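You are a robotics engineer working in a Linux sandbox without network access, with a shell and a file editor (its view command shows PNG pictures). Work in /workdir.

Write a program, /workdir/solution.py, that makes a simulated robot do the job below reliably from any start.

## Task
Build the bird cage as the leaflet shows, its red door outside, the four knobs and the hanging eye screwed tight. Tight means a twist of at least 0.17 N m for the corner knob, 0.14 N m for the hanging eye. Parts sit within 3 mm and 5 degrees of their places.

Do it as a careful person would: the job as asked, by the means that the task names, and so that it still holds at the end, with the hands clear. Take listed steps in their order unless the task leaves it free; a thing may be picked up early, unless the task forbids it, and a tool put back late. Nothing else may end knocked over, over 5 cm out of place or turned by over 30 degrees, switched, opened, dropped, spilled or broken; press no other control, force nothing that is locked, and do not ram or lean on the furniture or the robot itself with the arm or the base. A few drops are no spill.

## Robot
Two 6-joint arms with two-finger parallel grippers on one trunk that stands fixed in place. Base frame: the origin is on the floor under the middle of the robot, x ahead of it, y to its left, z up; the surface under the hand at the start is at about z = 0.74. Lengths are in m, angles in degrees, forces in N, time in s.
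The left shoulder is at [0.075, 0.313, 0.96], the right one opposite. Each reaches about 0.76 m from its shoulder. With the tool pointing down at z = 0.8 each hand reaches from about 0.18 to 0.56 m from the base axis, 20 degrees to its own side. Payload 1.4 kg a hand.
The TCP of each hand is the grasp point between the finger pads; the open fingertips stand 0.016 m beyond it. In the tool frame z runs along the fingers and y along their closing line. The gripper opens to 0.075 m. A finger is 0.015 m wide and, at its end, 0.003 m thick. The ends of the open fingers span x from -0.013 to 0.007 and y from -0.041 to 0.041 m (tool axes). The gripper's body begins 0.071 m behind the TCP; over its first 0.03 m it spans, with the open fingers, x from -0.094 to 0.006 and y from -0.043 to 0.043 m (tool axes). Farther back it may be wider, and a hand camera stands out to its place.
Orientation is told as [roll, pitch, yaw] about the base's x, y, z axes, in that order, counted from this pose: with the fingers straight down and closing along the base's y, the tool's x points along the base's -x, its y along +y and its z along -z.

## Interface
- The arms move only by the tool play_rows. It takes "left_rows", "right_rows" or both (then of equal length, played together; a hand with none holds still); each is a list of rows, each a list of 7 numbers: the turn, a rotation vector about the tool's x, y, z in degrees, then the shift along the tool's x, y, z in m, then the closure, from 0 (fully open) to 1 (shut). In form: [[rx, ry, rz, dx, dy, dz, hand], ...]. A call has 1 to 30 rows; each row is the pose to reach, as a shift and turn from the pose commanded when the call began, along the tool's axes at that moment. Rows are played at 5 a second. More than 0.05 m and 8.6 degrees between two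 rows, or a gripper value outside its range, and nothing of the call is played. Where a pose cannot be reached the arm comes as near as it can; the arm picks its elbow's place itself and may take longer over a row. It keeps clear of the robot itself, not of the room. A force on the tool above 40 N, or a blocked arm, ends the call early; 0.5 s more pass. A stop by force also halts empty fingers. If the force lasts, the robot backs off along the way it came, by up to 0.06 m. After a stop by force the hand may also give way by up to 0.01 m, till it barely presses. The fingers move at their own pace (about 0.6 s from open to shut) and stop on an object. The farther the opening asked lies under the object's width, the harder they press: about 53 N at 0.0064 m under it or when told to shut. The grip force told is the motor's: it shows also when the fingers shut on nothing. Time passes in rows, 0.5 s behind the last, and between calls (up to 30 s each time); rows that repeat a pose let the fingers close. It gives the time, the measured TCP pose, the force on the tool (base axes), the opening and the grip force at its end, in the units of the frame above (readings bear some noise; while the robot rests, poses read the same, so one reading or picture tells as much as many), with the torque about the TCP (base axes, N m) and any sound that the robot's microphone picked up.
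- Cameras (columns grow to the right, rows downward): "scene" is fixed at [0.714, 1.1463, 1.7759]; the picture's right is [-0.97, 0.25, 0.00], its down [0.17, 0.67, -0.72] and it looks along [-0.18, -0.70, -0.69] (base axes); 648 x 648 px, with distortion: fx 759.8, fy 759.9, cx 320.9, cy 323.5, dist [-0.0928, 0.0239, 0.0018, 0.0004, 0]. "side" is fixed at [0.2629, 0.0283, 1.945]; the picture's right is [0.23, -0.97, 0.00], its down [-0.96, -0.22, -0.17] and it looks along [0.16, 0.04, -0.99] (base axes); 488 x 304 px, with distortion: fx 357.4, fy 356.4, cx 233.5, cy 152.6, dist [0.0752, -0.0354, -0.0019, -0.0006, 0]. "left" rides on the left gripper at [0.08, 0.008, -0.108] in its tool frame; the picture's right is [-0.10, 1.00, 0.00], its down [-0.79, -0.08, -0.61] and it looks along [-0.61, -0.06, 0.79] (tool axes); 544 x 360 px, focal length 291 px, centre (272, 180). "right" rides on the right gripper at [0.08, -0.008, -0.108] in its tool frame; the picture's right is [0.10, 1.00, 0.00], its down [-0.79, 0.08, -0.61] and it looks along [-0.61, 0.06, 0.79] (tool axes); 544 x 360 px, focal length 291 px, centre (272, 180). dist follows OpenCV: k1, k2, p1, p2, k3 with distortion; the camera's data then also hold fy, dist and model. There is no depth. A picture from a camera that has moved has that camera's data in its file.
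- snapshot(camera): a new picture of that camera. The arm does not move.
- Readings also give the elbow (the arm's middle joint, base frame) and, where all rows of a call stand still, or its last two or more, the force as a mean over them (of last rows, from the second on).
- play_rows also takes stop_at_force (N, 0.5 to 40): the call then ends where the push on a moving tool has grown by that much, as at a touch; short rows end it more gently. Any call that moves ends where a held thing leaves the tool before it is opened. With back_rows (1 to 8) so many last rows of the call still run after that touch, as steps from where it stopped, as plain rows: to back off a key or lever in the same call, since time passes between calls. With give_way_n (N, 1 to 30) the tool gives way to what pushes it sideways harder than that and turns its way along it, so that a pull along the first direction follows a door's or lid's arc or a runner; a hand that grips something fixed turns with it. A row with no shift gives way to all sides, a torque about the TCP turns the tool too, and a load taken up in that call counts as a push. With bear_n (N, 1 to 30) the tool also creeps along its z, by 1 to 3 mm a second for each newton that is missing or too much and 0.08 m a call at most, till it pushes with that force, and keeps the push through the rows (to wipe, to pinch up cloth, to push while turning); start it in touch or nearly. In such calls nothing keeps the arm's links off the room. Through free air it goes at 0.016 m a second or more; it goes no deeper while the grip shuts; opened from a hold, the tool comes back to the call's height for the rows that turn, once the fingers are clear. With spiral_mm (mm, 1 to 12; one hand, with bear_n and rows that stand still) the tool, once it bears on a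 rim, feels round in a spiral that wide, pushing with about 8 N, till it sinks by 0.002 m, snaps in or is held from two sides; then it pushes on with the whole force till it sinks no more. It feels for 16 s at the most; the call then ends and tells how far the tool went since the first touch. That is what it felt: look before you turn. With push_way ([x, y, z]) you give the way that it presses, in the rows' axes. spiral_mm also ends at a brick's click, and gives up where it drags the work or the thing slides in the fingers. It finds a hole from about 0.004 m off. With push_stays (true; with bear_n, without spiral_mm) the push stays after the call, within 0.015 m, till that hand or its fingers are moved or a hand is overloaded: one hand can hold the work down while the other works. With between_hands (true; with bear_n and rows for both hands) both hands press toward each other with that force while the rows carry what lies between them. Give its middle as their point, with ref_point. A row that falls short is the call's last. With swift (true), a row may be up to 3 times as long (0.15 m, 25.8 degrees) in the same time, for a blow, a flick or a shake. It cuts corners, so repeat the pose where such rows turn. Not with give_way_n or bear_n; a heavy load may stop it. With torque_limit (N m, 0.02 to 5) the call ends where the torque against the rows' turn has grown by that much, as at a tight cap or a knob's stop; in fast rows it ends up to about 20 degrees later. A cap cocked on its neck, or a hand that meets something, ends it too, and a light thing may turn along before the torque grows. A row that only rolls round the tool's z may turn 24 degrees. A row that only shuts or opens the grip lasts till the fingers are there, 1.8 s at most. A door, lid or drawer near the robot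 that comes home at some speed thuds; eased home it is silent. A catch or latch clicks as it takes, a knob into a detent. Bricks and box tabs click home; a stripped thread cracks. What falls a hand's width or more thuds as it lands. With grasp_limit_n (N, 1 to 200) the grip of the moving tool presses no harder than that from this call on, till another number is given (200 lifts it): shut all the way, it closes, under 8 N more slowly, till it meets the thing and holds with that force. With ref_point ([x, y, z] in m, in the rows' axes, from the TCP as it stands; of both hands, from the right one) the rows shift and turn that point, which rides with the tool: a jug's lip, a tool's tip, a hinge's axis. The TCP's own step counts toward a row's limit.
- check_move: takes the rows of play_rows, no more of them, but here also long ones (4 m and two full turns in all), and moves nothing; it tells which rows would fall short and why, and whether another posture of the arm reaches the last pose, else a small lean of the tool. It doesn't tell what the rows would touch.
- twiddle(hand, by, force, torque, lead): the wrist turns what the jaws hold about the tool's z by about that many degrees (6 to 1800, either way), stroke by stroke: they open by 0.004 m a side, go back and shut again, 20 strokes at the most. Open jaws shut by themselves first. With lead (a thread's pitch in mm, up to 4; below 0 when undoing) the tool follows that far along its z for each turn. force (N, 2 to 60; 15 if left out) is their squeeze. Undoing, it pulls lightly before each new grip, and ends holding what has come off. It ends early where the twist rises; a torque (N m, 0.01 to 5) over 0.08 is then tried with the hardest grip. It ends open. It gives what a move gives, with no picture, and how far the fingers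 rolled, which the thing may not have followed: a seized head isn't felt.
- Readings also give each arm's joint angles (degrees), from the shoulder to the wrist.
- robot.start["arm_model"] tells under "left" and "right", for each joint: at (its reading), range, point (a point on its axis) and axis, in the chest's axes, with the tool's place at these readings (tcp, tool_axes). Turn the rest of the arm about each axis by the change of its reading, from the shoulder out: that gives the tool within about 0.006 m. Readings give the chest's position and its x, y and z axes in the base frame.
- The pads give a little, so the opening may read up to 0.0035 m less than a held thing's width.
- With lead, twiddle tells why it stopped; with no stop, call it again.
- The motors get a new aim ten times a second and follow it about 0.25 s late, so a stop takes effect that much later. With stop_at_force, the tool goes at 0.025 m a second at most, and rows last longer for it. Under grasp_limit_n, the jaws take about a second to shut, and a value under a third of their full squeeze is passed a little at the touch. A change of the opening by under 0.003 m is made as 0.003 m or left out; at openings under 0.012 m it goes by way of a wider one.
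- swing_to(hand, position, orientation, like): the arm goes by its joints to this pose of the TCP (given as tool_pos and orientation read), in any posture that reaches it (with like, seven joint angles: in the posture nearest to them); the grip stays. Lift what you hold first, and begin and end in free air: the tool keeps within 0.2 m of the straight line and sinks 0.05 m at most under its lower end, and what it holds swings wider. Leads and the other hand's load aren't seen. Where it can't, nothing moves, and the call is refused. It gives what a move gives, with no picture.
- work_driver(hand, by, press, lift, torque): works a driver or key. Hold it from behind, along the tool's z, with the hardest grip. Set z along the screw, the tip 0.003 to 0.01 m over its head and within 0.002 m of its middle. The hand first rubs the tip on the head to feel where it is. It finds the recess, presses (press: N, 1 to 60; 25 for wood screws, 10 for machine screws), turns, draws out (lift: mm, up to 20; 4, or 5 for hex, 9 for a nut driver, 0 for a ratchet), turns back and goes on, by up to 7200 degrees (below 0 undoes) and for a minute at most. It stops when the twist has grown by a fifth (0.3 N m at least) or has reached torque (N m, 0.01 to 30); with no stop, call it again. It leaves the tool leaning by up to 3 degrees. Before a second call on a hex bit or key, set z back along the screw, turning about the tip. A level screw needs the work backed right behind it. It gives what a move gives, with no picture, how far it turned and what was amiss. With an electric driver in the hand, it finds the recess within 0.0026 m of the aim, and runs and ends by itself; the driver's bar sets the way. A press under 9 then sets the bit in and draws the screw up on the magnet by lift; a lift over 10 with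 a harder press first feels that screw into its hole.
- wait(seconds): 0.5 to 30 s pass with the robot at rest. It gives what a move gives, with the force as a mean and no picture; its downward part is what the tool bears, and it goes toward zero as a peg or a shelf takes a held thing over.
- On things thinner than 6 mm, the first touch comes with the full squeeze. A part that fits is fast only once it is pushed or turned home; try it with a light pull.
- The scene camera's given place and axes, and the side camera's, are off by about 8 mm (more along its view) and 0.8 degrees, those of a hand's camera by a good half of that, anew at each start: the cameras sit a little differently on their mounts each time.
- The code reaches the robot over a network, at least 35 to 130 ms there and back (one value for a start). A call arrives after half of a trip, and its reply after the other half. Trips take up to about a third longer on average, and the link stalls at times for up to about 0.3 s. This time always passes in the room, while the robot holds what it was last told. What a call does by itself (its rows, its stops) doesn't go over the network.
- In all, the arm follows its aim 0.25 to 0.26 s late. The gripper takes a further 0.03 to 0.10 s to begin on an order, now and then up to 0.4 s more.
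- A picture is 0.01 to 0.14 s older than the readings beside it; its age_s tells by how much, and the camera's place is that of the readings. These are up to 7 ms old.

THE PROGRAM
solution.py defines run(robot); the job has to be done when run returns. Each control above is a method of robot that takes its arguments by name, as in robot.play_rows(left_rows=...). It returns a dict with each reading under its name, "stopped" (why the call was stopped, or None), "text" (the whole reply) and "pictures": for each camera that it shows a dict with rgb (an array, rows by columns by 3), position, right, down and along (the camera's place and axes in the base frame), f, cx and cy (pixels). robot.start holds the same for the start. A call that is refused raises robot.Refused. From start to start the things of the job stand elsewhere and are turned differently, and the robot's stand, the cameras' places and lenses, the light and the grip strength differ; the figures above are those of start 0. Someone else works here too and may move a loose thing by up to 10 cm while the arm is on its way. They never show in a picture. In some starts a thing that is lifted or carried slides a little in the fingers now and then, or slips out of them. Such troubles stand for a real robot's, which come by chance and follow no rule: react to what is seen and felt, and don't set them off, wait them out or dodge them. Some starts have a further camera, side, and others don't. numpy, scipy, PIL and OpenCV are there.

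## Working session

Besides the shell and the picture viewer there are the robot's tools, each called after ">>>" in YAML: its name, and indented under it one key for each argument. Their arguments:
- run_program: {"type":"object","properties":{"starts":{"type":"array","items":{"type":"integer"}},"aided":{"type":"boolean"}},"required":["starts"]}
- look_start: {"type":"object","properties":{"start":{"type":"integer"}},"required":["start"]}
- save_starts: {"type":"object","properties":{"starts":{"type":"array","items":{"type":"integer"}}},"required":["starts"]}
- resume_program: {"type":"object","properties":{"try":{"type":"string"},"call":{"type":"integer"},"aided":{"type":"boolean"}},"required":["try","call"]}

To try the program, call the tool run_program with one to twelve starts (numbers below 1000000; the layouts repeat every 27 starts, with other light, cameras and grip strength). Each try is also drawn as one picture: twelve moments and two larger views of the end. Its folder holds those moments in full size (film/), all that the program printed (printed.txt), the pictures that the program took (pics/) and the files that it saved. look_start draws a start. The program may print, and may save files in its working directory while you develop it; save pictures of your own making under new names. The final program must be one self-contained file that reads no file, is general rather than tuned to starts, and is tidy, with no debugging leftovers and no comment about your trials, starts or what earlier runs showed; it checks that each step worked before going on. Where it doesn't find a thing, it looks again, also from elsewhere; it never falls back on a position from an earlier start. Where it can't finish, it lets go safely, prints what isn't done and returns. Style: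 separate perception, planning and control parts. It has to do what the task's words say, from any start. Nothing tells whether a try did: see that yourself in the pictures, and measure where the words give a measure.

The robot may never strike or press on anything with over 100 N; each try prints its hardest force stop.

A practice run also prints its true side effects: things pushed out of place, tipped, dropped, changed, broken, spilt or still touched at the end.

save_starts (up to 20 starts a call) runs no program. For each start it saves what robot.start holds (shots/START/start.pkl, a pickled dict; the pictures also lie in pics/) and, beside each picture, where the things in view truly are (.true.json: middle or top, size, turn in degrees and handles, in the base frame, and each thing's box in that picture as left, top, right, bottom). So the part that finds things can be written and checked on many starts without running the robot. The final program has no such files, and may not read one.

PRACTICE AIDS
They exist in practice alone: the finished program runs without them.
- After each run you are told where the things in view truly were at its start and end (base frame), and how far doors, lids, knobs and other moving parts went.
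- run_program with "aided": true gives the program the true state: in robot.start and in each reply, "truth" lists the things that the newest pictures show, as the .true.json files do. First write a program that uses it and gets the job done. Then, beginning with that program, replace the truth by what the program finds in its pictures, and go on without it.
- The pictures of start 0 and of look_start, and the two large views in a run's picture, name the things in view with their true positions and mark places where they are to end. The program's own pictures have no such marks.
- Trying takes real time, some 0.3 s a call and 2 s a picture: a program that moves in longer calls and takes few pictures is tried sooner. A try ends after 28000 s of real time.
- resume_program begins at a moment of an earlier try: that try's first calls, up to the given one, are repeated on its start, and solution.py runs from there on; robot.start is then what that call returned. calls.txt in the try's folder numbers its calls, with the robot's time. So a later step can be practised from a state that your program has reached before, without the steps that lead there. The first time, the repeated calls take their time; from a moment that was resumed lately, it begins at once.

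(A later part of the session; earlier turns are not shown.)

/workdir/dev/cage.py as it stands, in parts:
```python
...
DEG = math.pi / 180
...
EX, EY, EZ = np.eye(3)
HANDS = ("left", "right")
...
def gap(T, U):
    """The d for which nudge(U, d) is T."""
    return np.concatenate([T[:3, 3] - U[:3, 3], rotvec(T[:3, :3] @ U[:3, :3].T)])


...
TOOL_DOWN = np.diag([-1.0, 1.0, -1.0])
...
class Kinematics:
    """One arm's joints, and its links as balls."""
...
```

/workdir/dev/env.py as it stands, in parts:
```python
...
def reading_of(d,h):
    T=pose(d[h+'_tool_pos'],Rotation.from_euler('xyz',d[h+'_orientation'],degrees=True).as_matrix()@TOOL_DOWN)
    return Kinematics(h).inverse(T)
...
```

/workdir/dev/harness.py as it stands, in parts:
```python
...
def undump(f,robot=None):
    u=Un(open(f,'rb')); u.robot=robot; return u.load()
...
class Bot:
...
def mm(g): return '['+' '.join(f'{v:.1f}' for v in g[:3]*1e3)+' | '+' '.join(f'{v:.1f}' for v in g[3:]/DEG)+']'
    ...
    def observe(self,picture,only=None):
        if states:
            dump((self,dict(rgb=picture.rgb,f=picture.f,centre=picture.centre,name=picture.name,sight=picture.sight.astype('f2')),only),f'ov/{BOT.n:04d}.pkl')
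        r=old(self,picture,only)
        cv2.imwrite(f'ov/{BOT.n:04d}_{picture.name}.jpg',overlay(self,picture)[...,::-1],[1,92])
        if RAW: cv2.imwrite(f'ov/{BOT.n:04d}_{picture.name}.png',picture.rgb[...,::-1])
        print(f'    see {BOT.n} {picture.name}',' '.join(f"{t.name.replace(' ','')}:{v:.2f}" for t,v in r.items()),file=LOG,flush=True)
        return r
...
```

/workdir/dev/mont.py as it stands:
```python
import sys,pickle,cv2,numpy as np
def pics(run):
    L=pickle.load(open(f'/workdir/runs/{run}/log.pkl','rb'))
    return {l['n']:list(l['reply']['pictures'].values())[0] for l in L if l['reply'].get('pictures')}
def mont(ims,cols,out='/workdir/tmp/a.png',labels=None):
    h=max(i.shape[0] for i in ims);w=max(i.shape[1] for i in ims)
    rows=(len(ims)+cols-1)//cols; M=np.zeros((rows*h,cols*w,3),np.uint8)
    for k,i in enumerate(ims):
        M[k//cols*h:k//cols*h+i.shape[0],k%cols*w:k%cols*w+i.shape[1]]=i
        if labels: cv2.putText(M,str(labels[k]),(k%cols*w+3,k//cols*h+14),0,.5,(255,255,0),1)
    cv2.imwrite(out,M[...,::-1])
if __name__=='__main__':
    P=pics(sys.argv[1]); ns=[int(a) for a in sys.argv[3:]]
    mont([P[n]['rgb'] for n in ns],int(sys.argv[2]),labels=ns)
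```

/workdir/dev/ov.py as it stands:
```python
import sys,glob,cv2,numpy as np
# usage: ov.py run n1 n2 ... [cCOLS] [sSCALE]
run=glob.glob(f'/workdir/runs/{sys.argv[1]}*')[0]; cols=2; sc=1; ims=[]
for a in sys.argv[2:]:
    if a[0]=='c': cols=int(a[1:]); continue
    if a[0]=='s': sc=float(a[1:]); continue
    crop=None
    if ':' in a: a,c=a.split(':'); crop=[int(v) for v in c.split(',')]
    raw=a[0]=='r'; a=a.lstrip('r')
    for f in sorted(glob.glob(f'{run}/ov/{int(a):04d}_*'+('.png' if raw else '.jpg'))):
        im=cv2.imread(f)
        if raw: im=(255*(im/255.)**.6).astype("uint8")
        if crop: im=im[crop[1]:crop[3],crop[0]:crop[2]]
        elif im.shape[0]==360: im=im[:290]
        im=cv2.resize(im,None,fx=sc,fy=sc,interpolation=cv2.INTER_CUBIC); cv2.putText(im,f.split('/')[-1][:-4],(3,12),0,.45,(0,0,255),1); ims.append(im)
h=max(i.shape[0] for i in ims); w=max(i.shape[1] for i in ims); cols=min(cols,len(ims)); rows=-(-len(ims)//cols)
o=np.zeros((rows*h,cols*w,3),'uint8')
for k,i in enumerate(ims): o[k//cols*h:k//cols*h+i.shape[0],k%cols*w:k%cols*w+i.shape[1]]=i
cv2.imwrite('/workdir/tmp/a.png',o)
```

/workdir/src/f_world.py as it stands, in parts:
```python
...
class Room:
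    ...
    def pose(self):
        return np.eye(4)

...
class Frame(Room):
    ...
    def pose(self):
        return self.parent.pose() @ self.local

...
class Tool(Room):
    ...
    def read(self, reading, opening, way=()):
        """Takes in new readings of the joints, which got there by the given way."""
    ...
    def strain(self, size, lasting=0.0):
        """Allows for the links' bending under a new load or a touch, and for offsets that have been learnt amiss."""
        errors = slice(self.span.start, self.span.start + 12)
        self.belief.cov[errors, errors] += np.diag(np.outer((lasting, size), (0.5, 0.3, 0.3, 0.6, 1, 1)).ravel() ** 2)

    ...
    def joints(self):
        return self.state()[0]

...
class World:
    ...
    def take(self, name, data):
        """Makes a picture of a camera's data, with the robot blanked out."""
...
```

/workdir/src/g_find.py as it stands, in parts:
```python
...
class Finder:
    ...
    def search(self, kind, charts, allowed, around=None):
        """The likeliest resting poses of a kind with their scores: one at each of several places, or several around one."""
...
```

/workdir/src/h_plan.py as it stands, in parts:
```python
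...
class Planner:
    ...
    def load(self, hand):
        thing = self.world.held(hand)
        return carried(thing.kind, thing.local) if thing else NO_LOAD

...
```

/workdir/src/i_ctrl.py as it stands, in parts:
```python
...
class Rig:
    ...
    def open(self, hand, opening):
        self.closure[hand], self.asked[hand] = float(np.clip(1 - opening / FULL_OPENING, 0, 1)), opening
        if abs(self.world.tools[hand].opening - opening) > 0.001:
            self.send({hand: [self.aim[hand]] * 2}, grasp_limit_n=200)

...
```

```bash
cd /workdir/dev; ./L 036_start29 170 | sed -n '/^\[1400\] CHECK/,/^\[1640\]/p' | cut -c1-150 | grep -v "left 0\.\|right 0\." | head -90
```

```text
[1400] CHECKPOINT knob 2 3200s 2780r
[1400] route eye 2.4 r[0,0,5]p75>seat
[1407] at [-1.5 0.7 -0.9 | -0.2 0.1 -0.1] -1.3
[1409] hold [0.2 0.0 0.0 | -3.6 3.4 -0.1]
[1412] hold [0.0 0.0 -0.6 | -0.8 1.3 -0.4]
[1412] CHECKPOINT over 3222s 2792r
[1413] hover [-1.4 0.1 17.2 | -0.4 -0.8 0.1]
[1413] views 135 [0.36 0.36 0.39 0.39 0.4 ]
[1413] ANCHOR left [-0.04 -0.57 -0.36  0.51 -0.15 -0.36]
[1416]    retry 1 eye 0.26 0.3
[1416]    retry 1 eye 0.26 0.3
[1417]   doubt 0.37
[1417]   seen [1.0 -1.4 15.3 | -1.0 -1.5 0.2]
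[1418] down [-1.0 0.4 9.0 | 0.7 0.8 0.1]
[1420]   seen [-1.2 0.3 9.7 | 0.3 0.2 -1.2]
[1421] hover [1.3 -0.1 12.7 | 0.0 -0.3 -0.2]
[1422]    retry 1 eye 0.24 0.26
[1422]    retry 1 eye 0.24 0.25
[1422]   seen [1.3 -0.3 12.5 | -0.0 -0.6 -0.4]
[1423] down [-0.3 -0.4 6.7 | 0.2 0.2 0.1]
[1424]    retry 1 eye 0.25 0.31
[1424]    retry 1 eye 0.25 0.3
[1425]   seen [-0.3 -0.3 7.3 | 0.3 -0.0 -0.3]
[1426] bottom [-0.2 -0.2 6.8 | 0.3 0.4 -0.0] [-1.1, -0.4, 1.8]
[1427]    retry 1 eye 0.26 0.29
[1427]    retry 1 eye 0.26 0.28
[1428]   seen [-0.0 -0.4 7.2 | 0.3 -0.1 -0.4]
[1432]   left [-0.3 -0.6 6.3 | 0.4 -0.1 1.2] TRUTH?
[1432] strokes right 45 -160.0 90.0
[1441]  stroke 0 31.4 56 -0.01 [] [0.7 0.3 -1.4 | -0.4 0.1 0.0] [-1.1, 0.0, 0.0]
[1444]       [0.1 -0.6 4.9 | 0.1 -0.0 20.3]
[1446]  stroke 1 4.1 146 0.08 [] [0.9 1.0 2.7 | -0.1 -0.2 -0.0] [-1.8, -3.3, -0.7]
[1449]       [0.0 -0.7 4.2 | 0.3 -0.0 -72.2]
[1451]  stroke 2 31.7 234 0.08 [] [1.1 0.4 2.9 | -0.3 -0.1 -0.0] [-2.0, -3.4, 0.0]
[1454]       [-0.1 -0.7 4.3 | 0.2 0.0 -159.1]
[1456]  stroke 3 4.1 324 0.06 [] [-0.9 0.4 0.7 | -0.3 0.1 0.0] [-2.1, -4.4, -0.8]
[1459]       [-0.3 -0.9 3.5 | -0.4 -0.5 109.1]
[1461]  stroke 4 31.7 413 0.08 [] [-0.5 -0.1 1.9 | -0.4 0.0 0.0] [-2.4, -4.2, -0.4]
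[1464]       [-0.3 -0.9 3.6 | 0.0 -0.4 21.1]
[1466]  stroke 5 4.1 503 0.1 [] [-0.4 0.2 0.1 | -0.1 0.1 0.0] [-2.0, -4.2, -0.3]
[1469]       [-0.6 -1.0 2.9 | 0.5 -0.6 -71.3]
[1471]  stroke 6 31.7 592 0.07 [] [1.1 -0.3 0.5 | -0.5 -0.0 0.0] [-0.4, -0.8, -0.1]
[1474]       [-0.6 -1.0 3.0 | 0.8 -0.0 -159.2]
[1476]  stroke 7 4.1 683 0.12 [] [0.1 0.1 0.5 | -0.1 0.1 0.0] [-1.6, -4.5, 0.5]
[1479]       [-0.9 -1.2 2.3 | -0.6 -0.5 108.5]
[1481]  stroke 8 31.7 771 0.08 [] [0.4 -0.2 0.2 | -0.5 0.2 0.0] [-2.6, -4.8, -0.4]
[1484]       [-0.9 -1.2 2.6 | 0.0 -0.6 21.1]
[1486]  stroke 9 4.1 862 0.1 [] [0.9 -0.5 -0.2 | -0.3 0.1 0.0] [-3.4, -6.3, -0.1]
[1489]       [-1.2 -1.3 1.8 | 0.6 -0.7 -70.6]
[1491]  stroke 10 31.7 951 0.07 [] [0.3 -0.4 2.3 | -0.3 -0.5 -0.0] [-2.1, -4.2, -0.3]
[1494]       [-1.2 -1.3 2.0 | 1.3 -0.1 -159.6]
[1496]  stroke 11 4.1 1041 0.09 [] [0.3 0.1 0.3 | -0.4 -0.0 0.0] [1.1, -0.1, 0.3]
[1499]       [-1.5 -1.5 1.4 | -0.8 -0.7 110.1]
[1501]  stroke 12 31.7 1131 0.09 [] [0.9 -0.8 0.4 | -0.2 0.0 0.0] [-1.1, -4.0, 0.4]
[1504]       [-1.5 -1.4 1.3 | 0.0 -1.0 20.7]
[1506]  stroke 13 4.1 1222 0.02 [] [0.7 -0.1 0.1 | -0.5 -0.0 0.0] [-1.7, -2.1, 0.0]
[1509]       [-1.6 -1.5 0.9 | 0.7 -0.8 -69.5]
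[1511]  stroke 14 31.4 1312 0.07 [] [-0.3 -0.4 -1.0 | -0.3 0.4 0.0] [-1.7, -4.4, -0.7]
[1514]       [-1.6 -1.5 1.0 | 1.4 0.0 -159.0]
[1516]  stroke 15 4.1 1403 0.08 [] [1.3 -0.5 1.0 | -0.1 -0.4 -0.0] [-0.9, -3.8, -0.3]
[1519]       [-1.7 -1.7 0.5 | -0.8 -0.6 110.0]
[1521] STOPPED stopped in row 8 (right hand): the torque grew by the amount asked; the commanded pose is now the measured one
[1530] STOPPED stopped in row 3 (right hand): the held thing left the tool; the commanded pose is now the measured one
[1546]  stroke 16 31.2 1493 0.1 [ 0.15  0.18  0.1   0.13  0.12  0.04 -0.01 -0.02 -0.04  0.06  0.07  0.12  0.12  0.08  0.11  0.1   0.14  0.1   0.08  0.
[1549]       [-1.8 -1.6 0.6 | -0.2 -1.0 19.3]
[1568] STOPPED stopped in row 3 (right hand): the held thing left the tool; the commanded pose is now the measured one
[1580]  stroke 17 31.2 1583 0.07 [ 0.03  0.08  0.09  0.14  0.16  0.16  0.17  0.18  0.11  0.1   0.09  0.07 -0.02  0.   -0.06 -0.08 -0.1   0.    0.12  0
[1583]       [-1.8 -1.6 0.3 | 0.6 -1.1 -71.5]
[1600] STOPPED stopped in row 3 (right hand): the held thing left the tool; the commanded pose is now the measured one
[1613]  stroke 18 31.4 1670 0.08 [ 0.09  0.08  0.12  0.17  0.16  0.17  0.11  0.12  0.14  0.09  0.    0.01 -0.05 -0.08 -0.11 -0.13  0.09  0.09  0.1   0
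[1616]       [-1.8 -1.7 0.6 | 1.5 -0.2 -167.0]
[1618] STOPPED stopped in row 7 (right hand): the torque grew by the amount asked; the commanded pose is now the measured one
[1628] STOPPED stopped in row 3 (right hand): the held thing left the tool; the commanded pose is now the measured one
[1642]  stroke 19 31.2 1753 0.07 [ 0.18  0.14  0.1   0.13  0.11 -0.01 -0.01 -0.03 -0.03 -0.14  0.04  0.04  0.1   0.07  0.09  0.09  0.11  0.08  0.07  0
[1645]       [-2.0 -1.7 0.3 | -0.7 -0.7 110.1]
[1661] STOPPED stopped in row 3 (right hand): the held thing left the tool; the commanded pose is now the measured one
[1676]  stroke 20 31.4 1843 0.07 [ 0.11  0.07  0.07  0.13  0.18  0.18  0.21  0.16  0.14  0.09  0.04  0.02  0.01 -0.02  0.03  0.12  0.07  0.08  0.05  0
[1679]       [-2.0 -1.7 0.7 | 0.1 -0.7 14.5]
[1693] STOPPED stopped in row 3 (right hand): the held thing left the tool; the commanded pose is now the measured one
[1708]  stroke 21 31.2 1927 0.11 [ 0.1   0.13  0.13  0.14  0.21  0.2   0.15  0.11  0.07  0.05  0.05 -0.04  0.03  0.07  0.06  0.06  0.07  0.11  0.11  0
[1711]       [-2.1 -1.8 0.4 | 0.6 -0.8 -68.0]
[1726] STOPPED stopped in row 3 (right hand): the held thing left the tool; the commanded pose is now the measured one
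[1742]  stroke 22 31.4 2017 0.13 [0.04 0.09 0.06 0.08 0.12 0.14 0.19 0.16 0.16 0.11 0.08 0.04 0.01 0.03 0.06 0.08 0.08 0.06 0.09 0.13 0.08 0.13 0.08 0
[1745]       [-2.0 -1.9 0.5 | 1.4 0.0 -158.8]
[1762] STOPPED stopped in row 3 (right hand): the held thing left the tool; the commanded pose is now the measured one
[1776]  stroke 23 31.2 2107 0.09 [ 0.05  0.05  0.09  0.15  0.14  0.18  0.14  0.21  0.1   0.13  0.08  0.05  0.05 -0.07 -0.08  0.    0.09  0.1   0.09  0
[1779]       [-2.1 -2.0 0.3 | -1.2 -0.8 112.1]
[1795] STOPPED stopped in row 3 (right hand): the held thing left the tool; the commanded pose is now the measured one
[1811]  stroke 24 31.2 2200 0.12 [ 0.11  0.08  0.1   0.11  0.16  0.15  0.16  0.21  0.15  0.1   0.13  0.03  0.02 -0.05  0.01  0.07  0.05  0.08  0.05  0
[1814]       [-2.1 -2.0 0.5 | -0.3 -1.2 11.5]
```

```bash
cd /workdir/dev; ./L 036_start30 170 | sed -n '/^\[605\] CHECK/,/^\[680\]/p' | cut -c1-170 | head -70; grep "see 6[0-4]" ../runs/036_start30/log.txt | cut -c1-250
```

```text
[605] CHECKPOINT roof 1313s 928r
[605] route knob 4 3.3 l[0,0,9]p75>seat
[609]    retry 1 knob 4 0.07 0.09
[609]    score knob 4 6.2 [304. 332. 752.] 90
[609]    retry 1 knob 4 0.07 0.61
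[609] TROUBLE the knob 4 is not as it was thought to be
[609] route knob 4 2.2 l[0,0,9]p75>seat
[616] at [0.8 0.0 -0.1 | 0.0 -0.0 0.1] -0.2
[618]     left 0.7 TRUTH?
[618] hold [0.4 -0.0 -0.6 | -0.3 0.0 -0.1]
[621]     left 0.67 TRUTH?
[621] hold [0.1 -0.0 0.2 | -0.1 -1.4 -0.1]
[621] CHECKPOINT over 1346s 947r
[622] hover [-0.6 -0.2 19.8 | -0.4 0.3 0.1]
[622] views 65 [0.77 0.81 0.81 0.81 0.81]
[625]     right 0.33 TRUTH?
[626]     left 0.67 TRUTH?
[626]   doubt 0.76
[626] views 51 [0.6  0.6  0.61 0.61 0.61]
[628]    retry 17 leaflet 0.74 5.37
[628]    retry 1 knob 4 0.1 0.32
[628]     right 0.32 TRUTH?
[629]     left 0.61 TRUTH?
[629]   doubt 0.87
[629] views 56 [0.66 0.67 0.67 0.68 0.68]
[631]    retry 16 leaflet 1.23 1.31
[631]    retry 1 knob 4 0.04 0.02
[631]    retry 1 knob 4 0.04 0.1
[631]     right 0.04 TRUTH?
[631] TROUBLE the cage is not where it was
[634]    retry 5 rack 0.25 1.43
[634] ANCHOR right [ 0.08  3.39  1.97  3.01  5.55 -1.9 ]
[636] MOVED base [392. -26. 838.] 57.0 0 from estimate 9000
[636] MOVED tray [392. -26. 768.] 57.0 0 from estimate 27
[636] MOVED short [446.  58. 839.] 147.0 0 from estimate 40
[636] MOVED short [ 338. -110.  838.] -33.0 0 from estimate 30
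[636] MOVED long [451. -65. 838.] -123.0 0 from estimate 43
[636] MOVED post [388.  96. 835.] -124.0 0 from estimate 32
[636] MOVED post [278. -72. 835.] -124.0 0 from estimate 20
[636] MOVED post [505.  19. 835.] 146.0 0 from estimate 53
[636] MOVED post [ 396. -149.  835.] -124.0 0 from estimate 46
[636] MOVED perch [395. -62. 798.] 147.0 0 from estimate 31
[636] MOVED cup [333. -60. 774.] 11.0 0 from estimate 20
[636] MOVED perch [389.   9. 798.] 147.0 0 from estimate 26
[636] MOVED cup [451.   7. 774.] -138.0 0 from estimate 40
[636] MOVED roof [391. -27. 947.] -123.0 0 from estimate 28
[637] ANCHOR right [ 0.54  3.49  2.94  1.04 11.75 -2.45]
[640]    retry 6 rack 0.49 1.43
[640] ANCHOR right [-0.22  3.13  0.06 -8.41  6.44 -0.72]
[642] MOVED base [367. -34. 838.] 55.0 2 from estimate 9000
[642] MOVED tray [370. -34. 768.] 55.0 2 from estimate 44
[642] MOVED short [424.  48. 841.] 145.0 2 from estimate 47
[642] MOVED short [ 310. -117.  837.] -35.0 2 from estimate 58
[642] MOVED doorway [306.   9. 836.] -125.0 2 from estimate 26
[642] MOVED long [424. -74. 841.] -125.0 3 from estimate 64
[642] MOVED door [298.  16. 805.] -125.0 4 from estimate 22
[642] MOVED post [366.  88. 835.] -123.0 2 from estimate 30
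[642] MOVED post [252. -77. 831.] -125.0 2 from estimate 46
[642] MOVED post [481.   8. 840.] 145.0 2 from estimate 66
[642] MOVED post [ 368. -157.  835.] -125.0 2 from estimate 73
[642] MOVED perch [370. -70. 799.] 146.0 4 from estimate 52
[642] MOVED cup [310. -66. 772.] 9.0 2 from estimate 42
[642] MOVED perch [366.   1. 799.] 146.0 3 from estimate 38
[642] MOVED cup [429.  -2. 777.] -139.0 2 from estimate 52
[642] MOVED roof [361. -34. 947.] -125.0 2 from estimate 49
[643]    retry 5 rack 1.1 1.11
[643] ANCHOR right [ 0.5   5.66  6.17  7.15 22.32 -6.66]
[645] MOVED base [370. -34. 838.] 55.0 0 from estimate 9000
[645] MOVED short [428.  48. 839.] 145.0 0 from estimate 47
[645] MOVED short [ 314. -117.  838.] -35.0 0 from estimate 54
    see 63 left base:0.44 rack:0.32 table:0.53 knob3:0.42 knob4:0.28 short1:0.24 leaflet:0.47 doorway:0.21 long:0.47 post1:0.29 short2:0.29 post3:0.23 post2:0.24 post4:0.32 knob1:0.48
    see 600 left leaflet:0.68 table:0.79 cup2:0.18 tray:0.11 cup1:0.30 knob2:0.60 base:0.50 long:0.10 perch2:0.31 knob1:0.39 short2:0.37 perch1:0.28 doorway:0.08 post3:0.01 knob3:0.48 post1:0.00 post4:0.05 roof:0.44
    see 601 right roof:0.63 short1:0.31 table:0.47 doorway:0.20 base:0.28 knob1:0.78 rack:0.28 post4:0.01 knob3:0.60 long:0.02 post2:0.06 leaflet:0.64
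    see 604 left leaflet:0.69 table:0.79 short2:0.37 cup2:0.14 tray:0.09 base:0.44 knob2:0.61 cup1:0.34 long:0.08 perch2:0.29 knob1:0.35 post1:0.01 perch1:0.29 doorway:0.04 post3:0.01 knob3:0.54 post4:0.18 roof:0.42
    see 605 right leaflet:0.73 roof:0.54 table:0.59 base:0.37 short1:0.10 doorway:0.03 knob1:0.51 rack:0.09
    see 609 left rack:0.58 table:0.26 knob2:0.62 knob3:0.71 knob4:0.07
    see 609 left knob4:0.09
    see 609 left knob4:0.61
    see 612 left table:0.76 rack:0.55 knob4:0.53
    see 614 left table:0.73 rack:0.55 knob4:0.59
    see 618 left rack:0.44 table:0.79 knob4:0.70
    see 621 left leaflet:0.70 knob4:0.67 post2:0.33 base:0.73 roof:0.40
    see 625 right roof:0.07 leaflet:0.36 rack:0.46 cup2:0.13 tray:0.17 cup1:0.34 perch2:0.34 perch1:0.58 doorway:0.18 short2:0.17 knob2:0.49 short1:0.35 door:0.16 post3:0.10 base:0.21 table:0.31 post4:0.01 knob4:0.33
    see 626 left leaflet:0.66 knob4:0.67 post2:0.33 table:0.49 base:0.40 short1:0.47 roof:0.50
    see 628 right leaflet:0.04 rack:0.04 roof:0.07 knob4:0.10 tray:0.01 perch1:0.06 cup2:0.01 cup1:0.01 perch2:0.08 doorway:0.06 knob2:0.06 short2:0.03 short1:0.03 base:0.04 post3:0.06 door:0.01 post4:0.01 table:0.12
    see 628 right rack:0.43 leaflet:0.78 tray:0.18 cup2:0.24 cup1:0.39 knob2:0.57 base:0.45 short1:0.14 post3:0.15 door:0.20 roof:0.08 perch1:0.62 perch2:0.30 doorway:0.22 short2:0.29 table:0.33 post4:0.00
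    see 628 right knob4:0.32
    see 629 left leaflet:0.66 post2:0.48 table:0.46 base:0.40 long:0.56 short1:0.38 roof:0.52 knob4:0.61
    see 631 right leaflet:0.50 roof:0.05 tray:0.05 rack:0.01 knob4:0.04 cup1:0.02 short1:0.14 knob2:0.00 perch1:0.05 table:0.04 cup2:0.01 door:0.03 doorway:0.03 short2:0.07 base:0.03 perch2:0.06 post4:0.16
    see 631 right leaflet:0.31 rack:0.00 table:0.03 knob2:0.00 tray:0.10 roof:0.07 cup1:0.04 perch1:0.10 short1:0.06 doorway:0.08 cup2:0.03 door:0.03 perch2:0.15 base:0.02 short2:0.12 post4:0.17
    see 631 right knob4:0.02
    see 631 right knob4:0.10
    see 634 right rack:0.00 leaflet:0.06 knob1:0.01 knob4:0.00 table:0.12 knob2:0.06
    see 634 right leaflet:0.72 knob1:0.15 knob2:0.33 rack:0.00 table:0.23
    see 637 right rack:0.20 table:0.12 knob2:0.61 knob1:0.08 knob3:0.19
    see 640 right rack:0.11 table:0.08 leaflet:0.01 knob1:0.06 knob2:0.09 knob3:0.15 knob4:0.03
    see 640 right rack:0.25 table:0.13 knob2:0.59 knob1:0.17 knob3:0.29
    see 643 right rack:0.15 leaflet:0.69 table:0.15 knob1:0.01 knob2:0.10 knob4:0.10
    see 643 right rack:0.16 leaflet:0.68 table:0.16 knob1:0.01 knob2:0.09
    see 649 right rack:0.08 leaflet:0.50 table:0.04 knob2:0.01 knob4:0.00
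    see 649 right rack:0.23 leaflet:0.72 knob2:0.02 table:0.04
```

```bash
cd /workdir/dev; python ov.py 036_start30 s0.9 c2 625 628 631 634; awk '/^#62[2-9] |^#63[0-5] /{p=1} /^#636 /{p=0} p' ../runs/036_start30/trace.txt | grep -E "^#|right_tool_pos|right_contact|right_joint|right_elbow|sound|heard" | cut -c1-120 | paste -s | sed 's/\t#/\n#/g' | cut -c1-260
```

```text
#622 play_rows {'left_rows': 12}	right_tool_pos: [0.3833, -0.0332, 1.0205]	right_contact_force: [0.2, 0.9, -1.5]	right_joint angles: [30.6, 3.4, 0.0, 102.5, 31.1, 60.7, -25.4]	right_elbow: [0.0901, -0.282, 1.2241]
#623 play_rows {'right_rows': 30}	right_tool_pos: [0.4711, 0.0199, 1.0261]	right_contact_force: [-9.6, -2.1, -2.7]	right_joint angles: [21.9, 43.1, 0.0, 52.8, 64.2, 48.1, 80.2]	right_elbow: [0.2461, -0.225, 1.153]
#624 play_rows {'right_rows': 7}	right_tool_pos: [0.5107, 0.0202, 0.9919]	right_contact_force: [-8.1, -1.7, -2.1]	right_joint angles: [20.0, 54.3, 0.0, 41.8, 70.2, 45.6, 103.5]	right_elbow: [0.28, -0.2199, 1.1141]
#625 snapshot {'camera': 'right'}
#626 snapshot {'camera': 'left'}
#627 play_rows {'right_rows': 2}	right_tool_pos: [0.512, 0.0251, 0.9929]	right_contact_force: [-12.1, -3.6, -2.7]	right_joint angles: [20.8, 57.7, 0.0, 33.6, 74.9, 48.2, 101.2]	right_elbow: [0.287, -0.213, 1.1009]
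#628 snapshot {'camera': 'right'}
#629 snapshot {'camera': 'left'}
#630 play_rows {'right_rows': 5}	right_tool_pos: [0.5054, 0.0241, 1.0273]	right_contact_force: [7.7, 1.4, 1.6]	right_joint angles: [22.2, 36.9, 0.0, 65.1, 47.5, 54.0, 107.2]	right_elbow: [0.2249, -0.2329, 1.171]
#631 snapshot {'camera': 'right'}
#632 play_rows {'left_rows': 3}	right_tool_pos: [0.5041, 0.0242, 1.0247]	right_contact_force: [6.8, 0.9, 2.8]	right_joint angles: [22.2, 36.8, 0.0, 65.5, 47.5, 54.0, 107.2]	right_elbow: [0.2248, -0.2321, 1.1711]
#633 play_rows {'right_rows': 7}	right_tool_pos: [0.4764, 0.0098, 0.9566]	right_contact_force: [2.6, 0.2, 9.2]	right_joint angles: [19.9, 48.3, 0.0, 60.7, 57.2, 43.7, 77.7]	right_elbow: [0.2641, -0.226, 1.136]
#634 snapshot {'camera': 'right'}
#635 swing_to {'hand': 'right', 'position': [0.47640000000000005, 0.009799999999999948, 0.9565999999999999], 'orientatio	right_tool_pos: [0.4771, 0.0095, 0.9612]	right_contact_force: [-1.2, 0.3, -1.2]	right_joint angles: [19.7, 48.0, 0.0, 60.8, 56.9, 43.0, 77.
```

View /workdir/tmp/a.png

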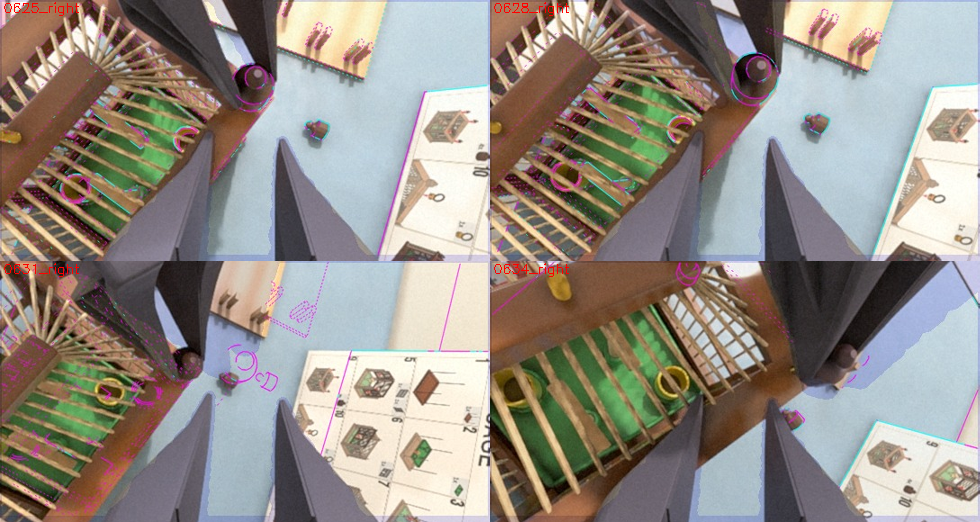

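```bash
cd /workdir/dev; ls ../runs/036_start30/ ../runs/036_start30/pics | head -20; cat ../runs/036_start30/pics/$(ls ../runs/036_start30/pics | grep json | grep -v true | tail -40 | head -1) | head -c 900; grep -A22 "^#627 " ../runs/036_start30/trace.txt | grep -v "^left" | cut -c1-200; sed -n 1,60p ../src/d_see.py
```

```text
../runs/036_start30/:
calls.txt
ck
film
film.png
log.txt
ov
pics
printed.txt
solution.py
trace.txt

../runs/036_start30/pics:
000_left.json
000_left.png
000_right.json
000_right.png
000_scene.json
000_scene.png
000_side.json
{"position": [0.4943, 0.0043, 1.1248], "right": [0.944, 0.2818, 0.1719], "down": [0.299, -0.9505, -0.0839], "along": [0.1397, 0.1306, -0.9816], "f": 290.7, "cx": 272.0, "cy": 180.0, "age_s": 0.119}#627 play_rows {'right_rows': 2}
clock: 1361.2
right_tool_pos: [0.512, 0.0251, 0.9929]
right_orientation: [8.5, 42.9, -71.7]
right_contact_force: [-12.1, -3.6, -2.7]
right_wrist_torque: [0.12, -0.03, -0.04]
right_opening: 0.0355
right_grip_force: 0.0
right_joint angles: [20.8, 57.7, 0.0, 33.6, 74.9, 48.2, 101.2]
right_elbow: [0.287, -0.213, 1.1009]
right joints allow a turn about the tool's z of: [10.0, -10.0]
chest position: [0.0001, -0.0, 0.9601]
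chest axes: [[1.0, 0.0, 0.0], [0.0, 1.0, 0.0], [0.0, 0.0, 1.0]]
#628 snapshot {'camera': 'right'}


# ---------------------------------------------------------------------------- perception: edges

# For each material: its tone, and how much that varies in brightness, in saturation and in hue.
TONES, TONE_SPREADS = np.hsplit(np.array([
    (4.7, 0.08, -0.12, 0.7, 0.3, 0.2), (4.85, -0.14, 0.06, 0.45, 0.09, 0.04), (4.5, 0.42, -0.37, 0.4, 0.14, 0.06),
    (3.85, 0.32, -0.24, 0.4, 0.15, 0.08), (4.9, 0.25, -0.42, 0.4, 0.09, 0.05), (4.85, 0.21, -0.31, 0.4, 0.1, 0.05),
    (4.45, 0.25, -0.75, 0.5, 0.28, 0.08), (4.4, -0.64, -0.6, 0.4, 0.16, 0.08), (4.45, 0.17, -1.05, 0.45, 0.35, 0.08),
    (4.5, 0.86, -0.14, 0.4, 0.2, 0.07), (3.9, 0.03, -0.06, 0.5, 0.08, 0.06), (5.2, 0.05, -0.1, 0.4, 0.08, 0.06),
    (3.4, 0.2, -0.15, 0.5, 0.2, 0.1)]), 2)
GREY = np.array([0.03, -0.08])
PALM_ROW = 283


def tone(rgb):
    """Log brightness and two log colour ratios: light and colour cast only add to these."""
    logs = np.log(rgb + 12.0)
    return np.stack([logs @ (0.3, 0.5, 0.2), logs[..., 0] - logs[..., 1], logs[..., 2] - logs[..., 1]], -1)


class Picture:
    """A picture free of distortion, with the place that the robot gives for its camera."""

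    def __init__(self, data):
        self.f, self.centre = float(data["f"]), np.array([data["cx"], data["cy"]], float) - 0.5
        self.rgb = np.asarray(data["rgb"])
        self.height, self.width = self.rgb.shape[:2]
        valid = np.ones((self.height, self.width), np.uint8)
        if data.get("dist") is not None:
            K = np.array([[self.f, 0, self.centre[0]], [0, self.f, self.centre[1]], [0, 0, 1]])
            given = K.copy()
            given[1, 1] = data.get("fy", self.f)
            maps = cv2.initUndistortRectifyMap(given, np.array(data["dist"], float), None, K,
                                               (self.width, self.height), cv2.CV_32FC1)
            self.rgb = cv2.remap(self.rgb, *maps, cv2.INTER_CUBIC)
            valid = cv2.remap(valid, *maps, cv2.INTER_NEAREST)
        self.sight = cv2.erode(valid, np.ones((5, 5), np.uint8), borderValue=0) * np.float32(99)
        self.smooth = cv2.GaussianBlur(self.rgb.astype(np.float32), (0, 0), 0.6)
        axes = np.array([data["right"], data["down"], data["along"]], float).T
        self.given = pose(data["position"], Rotation.from_matrix(axes).as_matrix())

    def project(self, points):
        """Pixels of points given in the camera's frame."""
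        return points[..., :2] / np.maximum(points[..., 2:], 1e-3) * self.f + self.centre

    def rays(self, pixels):
        flat = (np.asarray(pixels, float) - self.centre) / self.f
        return np.concatenate([flat, np.ones_like(flat[..., :1])], -1)

    def hide(self, centres, radii):
        """Notes that balls of the robot, given in the camera's frame, block the sight."""
        blocked = np.full_like(self.sight, 99)
        distances, angles = np.linalg.norm(centres, axis=1), np.arange(12) * math.pi / 6
        for i in np.argsort(-distances):
            if centres[i, 2] > 0.4 * distances[i]:
                size = 1.04 * radii[i] + 1.5 * distances[i] / self.f
                rim = centres[i] + size * np.column_stack([np.cos(angles), np.sin(angles)]) @ align(EZ, centres[i]).T[:2]
                cv2.fillConvexPoly(blocked, np.round(self.project(rim)).clip(-3000, 3000).astype(np.int32), centres[i, 2])
        self.sight = np.minimum(self.sight, blocked)
```

```bash
cd /workdir/dev; ls ../runs/036_start30/pics | grep -v true | grep json | tr '\n' ' ' | cut -c1-300; echo; sed -n 620,633p ../runs/036_start30/calls.txt | cut -c1-120; cat > e.py <<'E'
from env import *
import re
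run=sys.argv[1]
txt=open(f'/workdir/runs/{run}/trace.txt').read().split('\n#')
fs=sorted((f for f in glob.glob(f'/workdir/runs/{run}/pics/*.json') if 'true' not in f and '/000_' not in f),key=lambda f:int(f.split('/')[-1].split('_')[0]))
last={};k=0;out=[]
for b in txt:
    b=b.lstrip('#'); n=int(b.split()[0])
    if 'snapshot' in b.split('\n')[0]:
        cam=re.search(r"'camera': '(\w+)'",b).group(1); f=fs[k]; k+=1; assert cam in f,(f,cam)
        if cam in HANDS:
            d=json.load(open(f)); T=pose(last[cam+'_tool_pos'],Rotation.from_euler('xyz',last[cam+'_orientation'],degrees=True).as_matrix()@TOOL_DOWN)@Kinematics(cam).mount
            G=pose(d['position'],Rotation.from_matrix(np.array([d['right'],d['down'],d['along']]).T).as_matrix())
            g=gap(G,T); out.append((n,np.linalg.norm(g[:3])*1e3,np.linalg.norm(g[3:])/DEG,d['age_s']))
    else:
        for l in b.split('\n'):
            m=re.match(r'(\w+_(tool_pos|orientation)): (.*)',l)
            if m: last[m.group(1)]=eval(m.group(3))
o=np.array(out); print(np.percentile(o[:,1:],[50,90,99],axis=0)); print(o[(o[:,1]>1.5)|(o[:,2]>.45)][:30])
E
python e.py 036_start30
```

```text
000_left.json 000_right.json 000_scene.json 000_side.json 006_scene.json 007_side.json 011_left.json 017_left.json 023_left.json 026_left.json 031_left.json 034_left.json 036_left.json 041_right.json 043_right.json 045_right.json 048_right.json 050_right.json 054_right.json 060_right.json 068_left.j

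620 1345.6 s play_rows
621 1345.7 s snapshot
622 1348.7 s play_rows
623 1356.6 s play_rows
624 1358.5 s play_rows
625 1358.6 s snapshot
626 1358.8 s snapshot
627 1361.2 s play_rows
628 1361.3 s snapshot
629 1361.9 s snapshot
630 1365.0 s play_rows
631 1365.1 s snapshot
632 1369.3 s play_rows
633 1371.9 s play_rows
[[1.09 0.11 0.11]
 [1.66 0.15 0.12]
 [2.05 0.24 0.13]]
[[ 13.     1.56   0.08   0.09]
 [ 26.     1.9    0.15   0.12]
 [ 35.     1.53   0.13   0.11]
 [ 37.     1.66   0.12   0.1 ]
 [ 44.     1.59   0.13   0.1 ]
 [143.     1.72   0.12   0.1 ]
 [145.     1.72   0.1    0.11]
 [148.     1.7    0.1    0.12]
 [152.     1.66   0.08   0.1 ]
 [169.     1.6    0.1    0.09]
 [173.     1.52   0.15   0.12]
 [175.     1.74   0.09   0.12]
 [201.     1.82   0.05   0.12]
 [204.     2.03   0.09   0.12]
 [242.     1.98   0.3    0.11]
 [249.     1.88   0.16   0.1 ]
 [258.     1.59   0.18   0.12]
 [293.     1.7    0.15   0.09]
 [296.     1.62   0.1    0.1 ]
 [304.     1.51   0.08   0.1 ]
 [412.     1.7    0.22   0.1 ]
 [424.     1.55   0.11   0.12]
 [427.     1.6    0.1    0.12]
 [441.     1.69   0.1    0.1 ]
 [444.     1.73   0.08   0.12]
 [447.     1.58   0.08   0.11]
 [449.     1.59   0.11   0.1 ]
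 [511.     1.51   0.13   0.1 ]
 [526.     1.86   0.13   0.12]
 [529.     1.75   0.09   0.12]]
```

```bash
cd /workdir/dev; cat >> e.py <<'E'
print(o[(o[:,0]>620)&(o[:,0]<645)])
E
python e.py 036_start30 | tail -8; cat > e1.py <<'E'
from env import *
import re
run='036_start30'
txt={int(b.lstrip('#').split()[0]):b for b in open(f'/workdir/runs/{run}/trace.txt').read().split('\n#')}
def reply(n): return {m.group(1):eval(m.group(2)) for m in re.finditer(r'(\w+_(?:tool_pos|orientation|opening)): (.*)',txt[n])}
harness.log=cage.log=lambda *a:None
for n,r in ((625,624),(628,627),(631,630),(634,633)):
    w=undump(f'/workdir/runs/{run}/ck/621.pkl'); W=w.world; d=reply(r)
    for h in HANDS: W.tools[h].read(reading_of(d,h),d[h+'_opening'])
    t=W.tools['right']; T0=W.cameras['right'].pose(); q0=t.joints()
    t.strain(3*DEG)
    rgb=cv2.imread(f'/workdir/runs/{run}/ov/{n:04d}_right.png')[...,::-1]
    p=W.take('right',dict(rgb=rgb,f=290.7,cx=272,cy=180,position=(0,0,0),right=EX,down=EY,along=EZ))
    s=W.observe(p,[W.things[k] for k in('leaflet','table','rack','roof','base','knob 2')])
    print(n,{k.name:round(v,2) for k,v in s.items()},mm(gap(W.cameras['right'].pose(),T0)),(t.joints()-q0)/DEG,t.reading/DEG)
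E
python e1.py
```

```text
 [626.     1.11   0.13   0.1 ]
 [628.     0.46   0.13   0.12]
 [629.     1.12   0.11   0.12]
 [631.     1.74   0.29   0.1 ]
 [634.     0.79   0.06   0.1 ]
 [637.     0.84   0.07   0.11]
 [640.     0.56   0.1    0.13]
 [643.     0.31   0.11   0.12]]
625 {'leaflet': 0.82, 'rack': 0.53, 'knob 2': 0.65, 'base': 0.19, 'roof': 0.16, 'table': 0.34} [-0.1 -1.7 -1.2 | 0.2 0.5 -0.0] [-0.16 -0.28  0.96 -0.24 -0.36 -0.13] [ 19.97  54.32  41.77  70.21  45.54 103.49]
628 {'leaflet': 0.81, 'rack': 0.49, 'knob 2': 0.61, 'base': 0.34, 'table': 0.03, 'roof': 0.21} [1.7 -3.1 -10.0 | -0.8 2.8 -0.4] [-0.36 -0.15  2.58  0.45 -0.23  0.1 ] [ 20.85  57.72  33.59  74.92  48.24 101.17]
631 {'leaflet': 0.8, 'table': 0.4, 'base': 0.05, 'roof': 0.51} [1.5 -1.8 16.5 | 2.1 -5.4 -0.1] [-0.3  -0.92 -1.24 -3.51  0.03 -0.18] [ 22.21  36.72  65.35  47.33  54.04 107.21]
634 {'leaflet': 0.73, 'table': 0.35, 'base': 0.12, 'roof': 0.25} [0.3 -6.4 4.2 | 0.8 0.1 -0.2] [-0.72 -0.7   0.66  0.26 -0.82 -0.48] [19.86 48.25 60.86 57.03 43.74 77.75]
```

```bash
cd /workdir/runs; grep -l "held thing left\|slipped" */log.txt | while read f; do echo "== $f"; grep -B4 -A1 -m2 "STOPPED.*held thing left\|slipped" $f | grep -v "^    see" | cut -c1-140; done 2>/dev/null | tail -60; echo; for d in 03[0-6]*; do echo -n "$d:$(grep -c '\] at ' $d/log.txt) "; done; echo; grep -h "\] hold " 03[3-6]*/log.txt | tr -d '[]|' | awk '{d=sqrt($3*$3+$4*$4+$5*$5); a=sqrt($6*$6+$7*$7+$8*$8); n++; if(d>4||a>7) print} END{print n}' | tr '\n' ';'; grep -c "retry [0-9][0-9]* [a-z]*" 036*/log.txt; grep -h "retry" 036*/log.txt | awk '$3>2' | tr '\n' ';' | cut -c1-1500
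```

```text
== 036_start28/log.txt
[496]    retry 1 doorway 0.32 0.31
[496]    retry 1 doorway 0.32 0
[498] at [-1.2 0.1 0.0 | 0.2 -0.1 -0.1] -1.1
[499] STOPPED stopped in row 6 (left hand): the held thing left the tool; the commanded pose is now the measured one
[499] TROUBLE the left arm was stopped: stopped in row 6 (left hand): the held thing left the tool; the commanded pose is now the measured o
== 036_start29/log.txt
[1516]  stroke 15 4.1 1403 0.08 [] [1.3 -0.5 1.0 | -0.1 -0.4 -0.0] [-0.9, -3.8, -0.3]
[1519]       [-1.7 -1.7 0.5 | -0.8 -0.6 110.0]
[1521] STOPPED stopped in row 8 (right hand): the torque grew by the amount asked; the commanded pose is now the measured one
[1530] STOPPED stopped in row 3 (right hand): the held thing left the tool; the commanded pose is now the measured one
[1546]  stroke 16 31.2 1493 0.1 [ 0.15  0.18  0.1   0.13  0.12  0.04 -0.01 -0.02 -0.04  0.06  0.07  0.12  0.12  0.08  0.11  0.1   0.14  0.1 
[1549]       [-1.8 -1.6 0.6 | -0.2 -1.0 19.3]
[1568] STOPPED stopped in row 3 (right hand): the held thing left the tool; the commanded pose is now the measured one
[1580]  stroke 17 31.2 1583 0.07 [ 0.03  0.08  0.09  0.14  0.16  0.16  0.17  0.18  0.11  0.1   0.09  0.07 -0.02  0.   -0.06 -0.08 -0.1   0. 

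030_start12:0 031_start12:0 032_start12:0 033_start27:0 033_start28:0 033_start29:0 033_start30:0 033_start31:0 033_start32:0 033_start33:0 033_start34:0 033_start35:0 034_start27:0 034_start28:0 034_start35:0 034_start36:0 034_start37:0 034_start38:0 034_start39:0 034_start40:0 034_start41:0 034_start42:0 034_start43:0 034_start44:0 035_start27:4 035_start28:4 035_start29:5 035_start30:4 036_start27:24 036_start28:18 036_start29:33 036_start30:24 
116 hold -5.3 0.1 -1.4  0.4 1.4 0.0;112 hold -8.4 1.3 6.7  -1.9 -2.6 -1.8;114 hold 11.8 0.5 -7.0  -0.6 7.4 -0.7;77 hold -8.3 2.8 7.7  -2.8 -2.2 -2.0;705 hold 3.2 -0.0 3.5  -0.2 -0.2 -0.1;386 hold 3.9 0.2 -3.7  0.0 2.0 0.1;495 hold -5.7 1.0 5.0  -0.2 -3.4 0.3;212;036_start27/log.txt:33
036_start28/log.txt:15
036_start29/log.txt:32
036_start30/log.txt:40
[140]    retry 6 base 1.12 1.88;[636]    retry 4 table 0.96 1.0;[705]    retry 7 leaflet 0.62 0.64;[714]    retry 3 leaflet 0.71 0.63;[102]    retry 6 table 1.2 2.51;[167]    retry 16 long 2.61 4.76;[181]    retry 12 rack 2.61 4.34;[204]    retry 8 base 1.72 3.3;[722]    retry 14 leaflet 3.33 3.3;[40]    retry 3 roof 0.27 0.88;[587]    retry 16 leaflet 3.63 3.9;[598]    retry 8 short 1 1.86 1.92;[628]    retry 17 leaflet 0.74 5.37;[631]    retry 16 leaflet 1.23 1.31;[634]    retry 5 rack 0.25 1.43;[640]    retry 6 rack 0.49 1.43;[643]    retry 5 rack 1.1 1.11;[649]    retry 4 rack 0.63 1.0;[652]    retry 6 rack 0.76 1.44;[657]    retry 4 table 0.55 0.6;[666]    retry 20 leaflet 2.51 6.09;
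```

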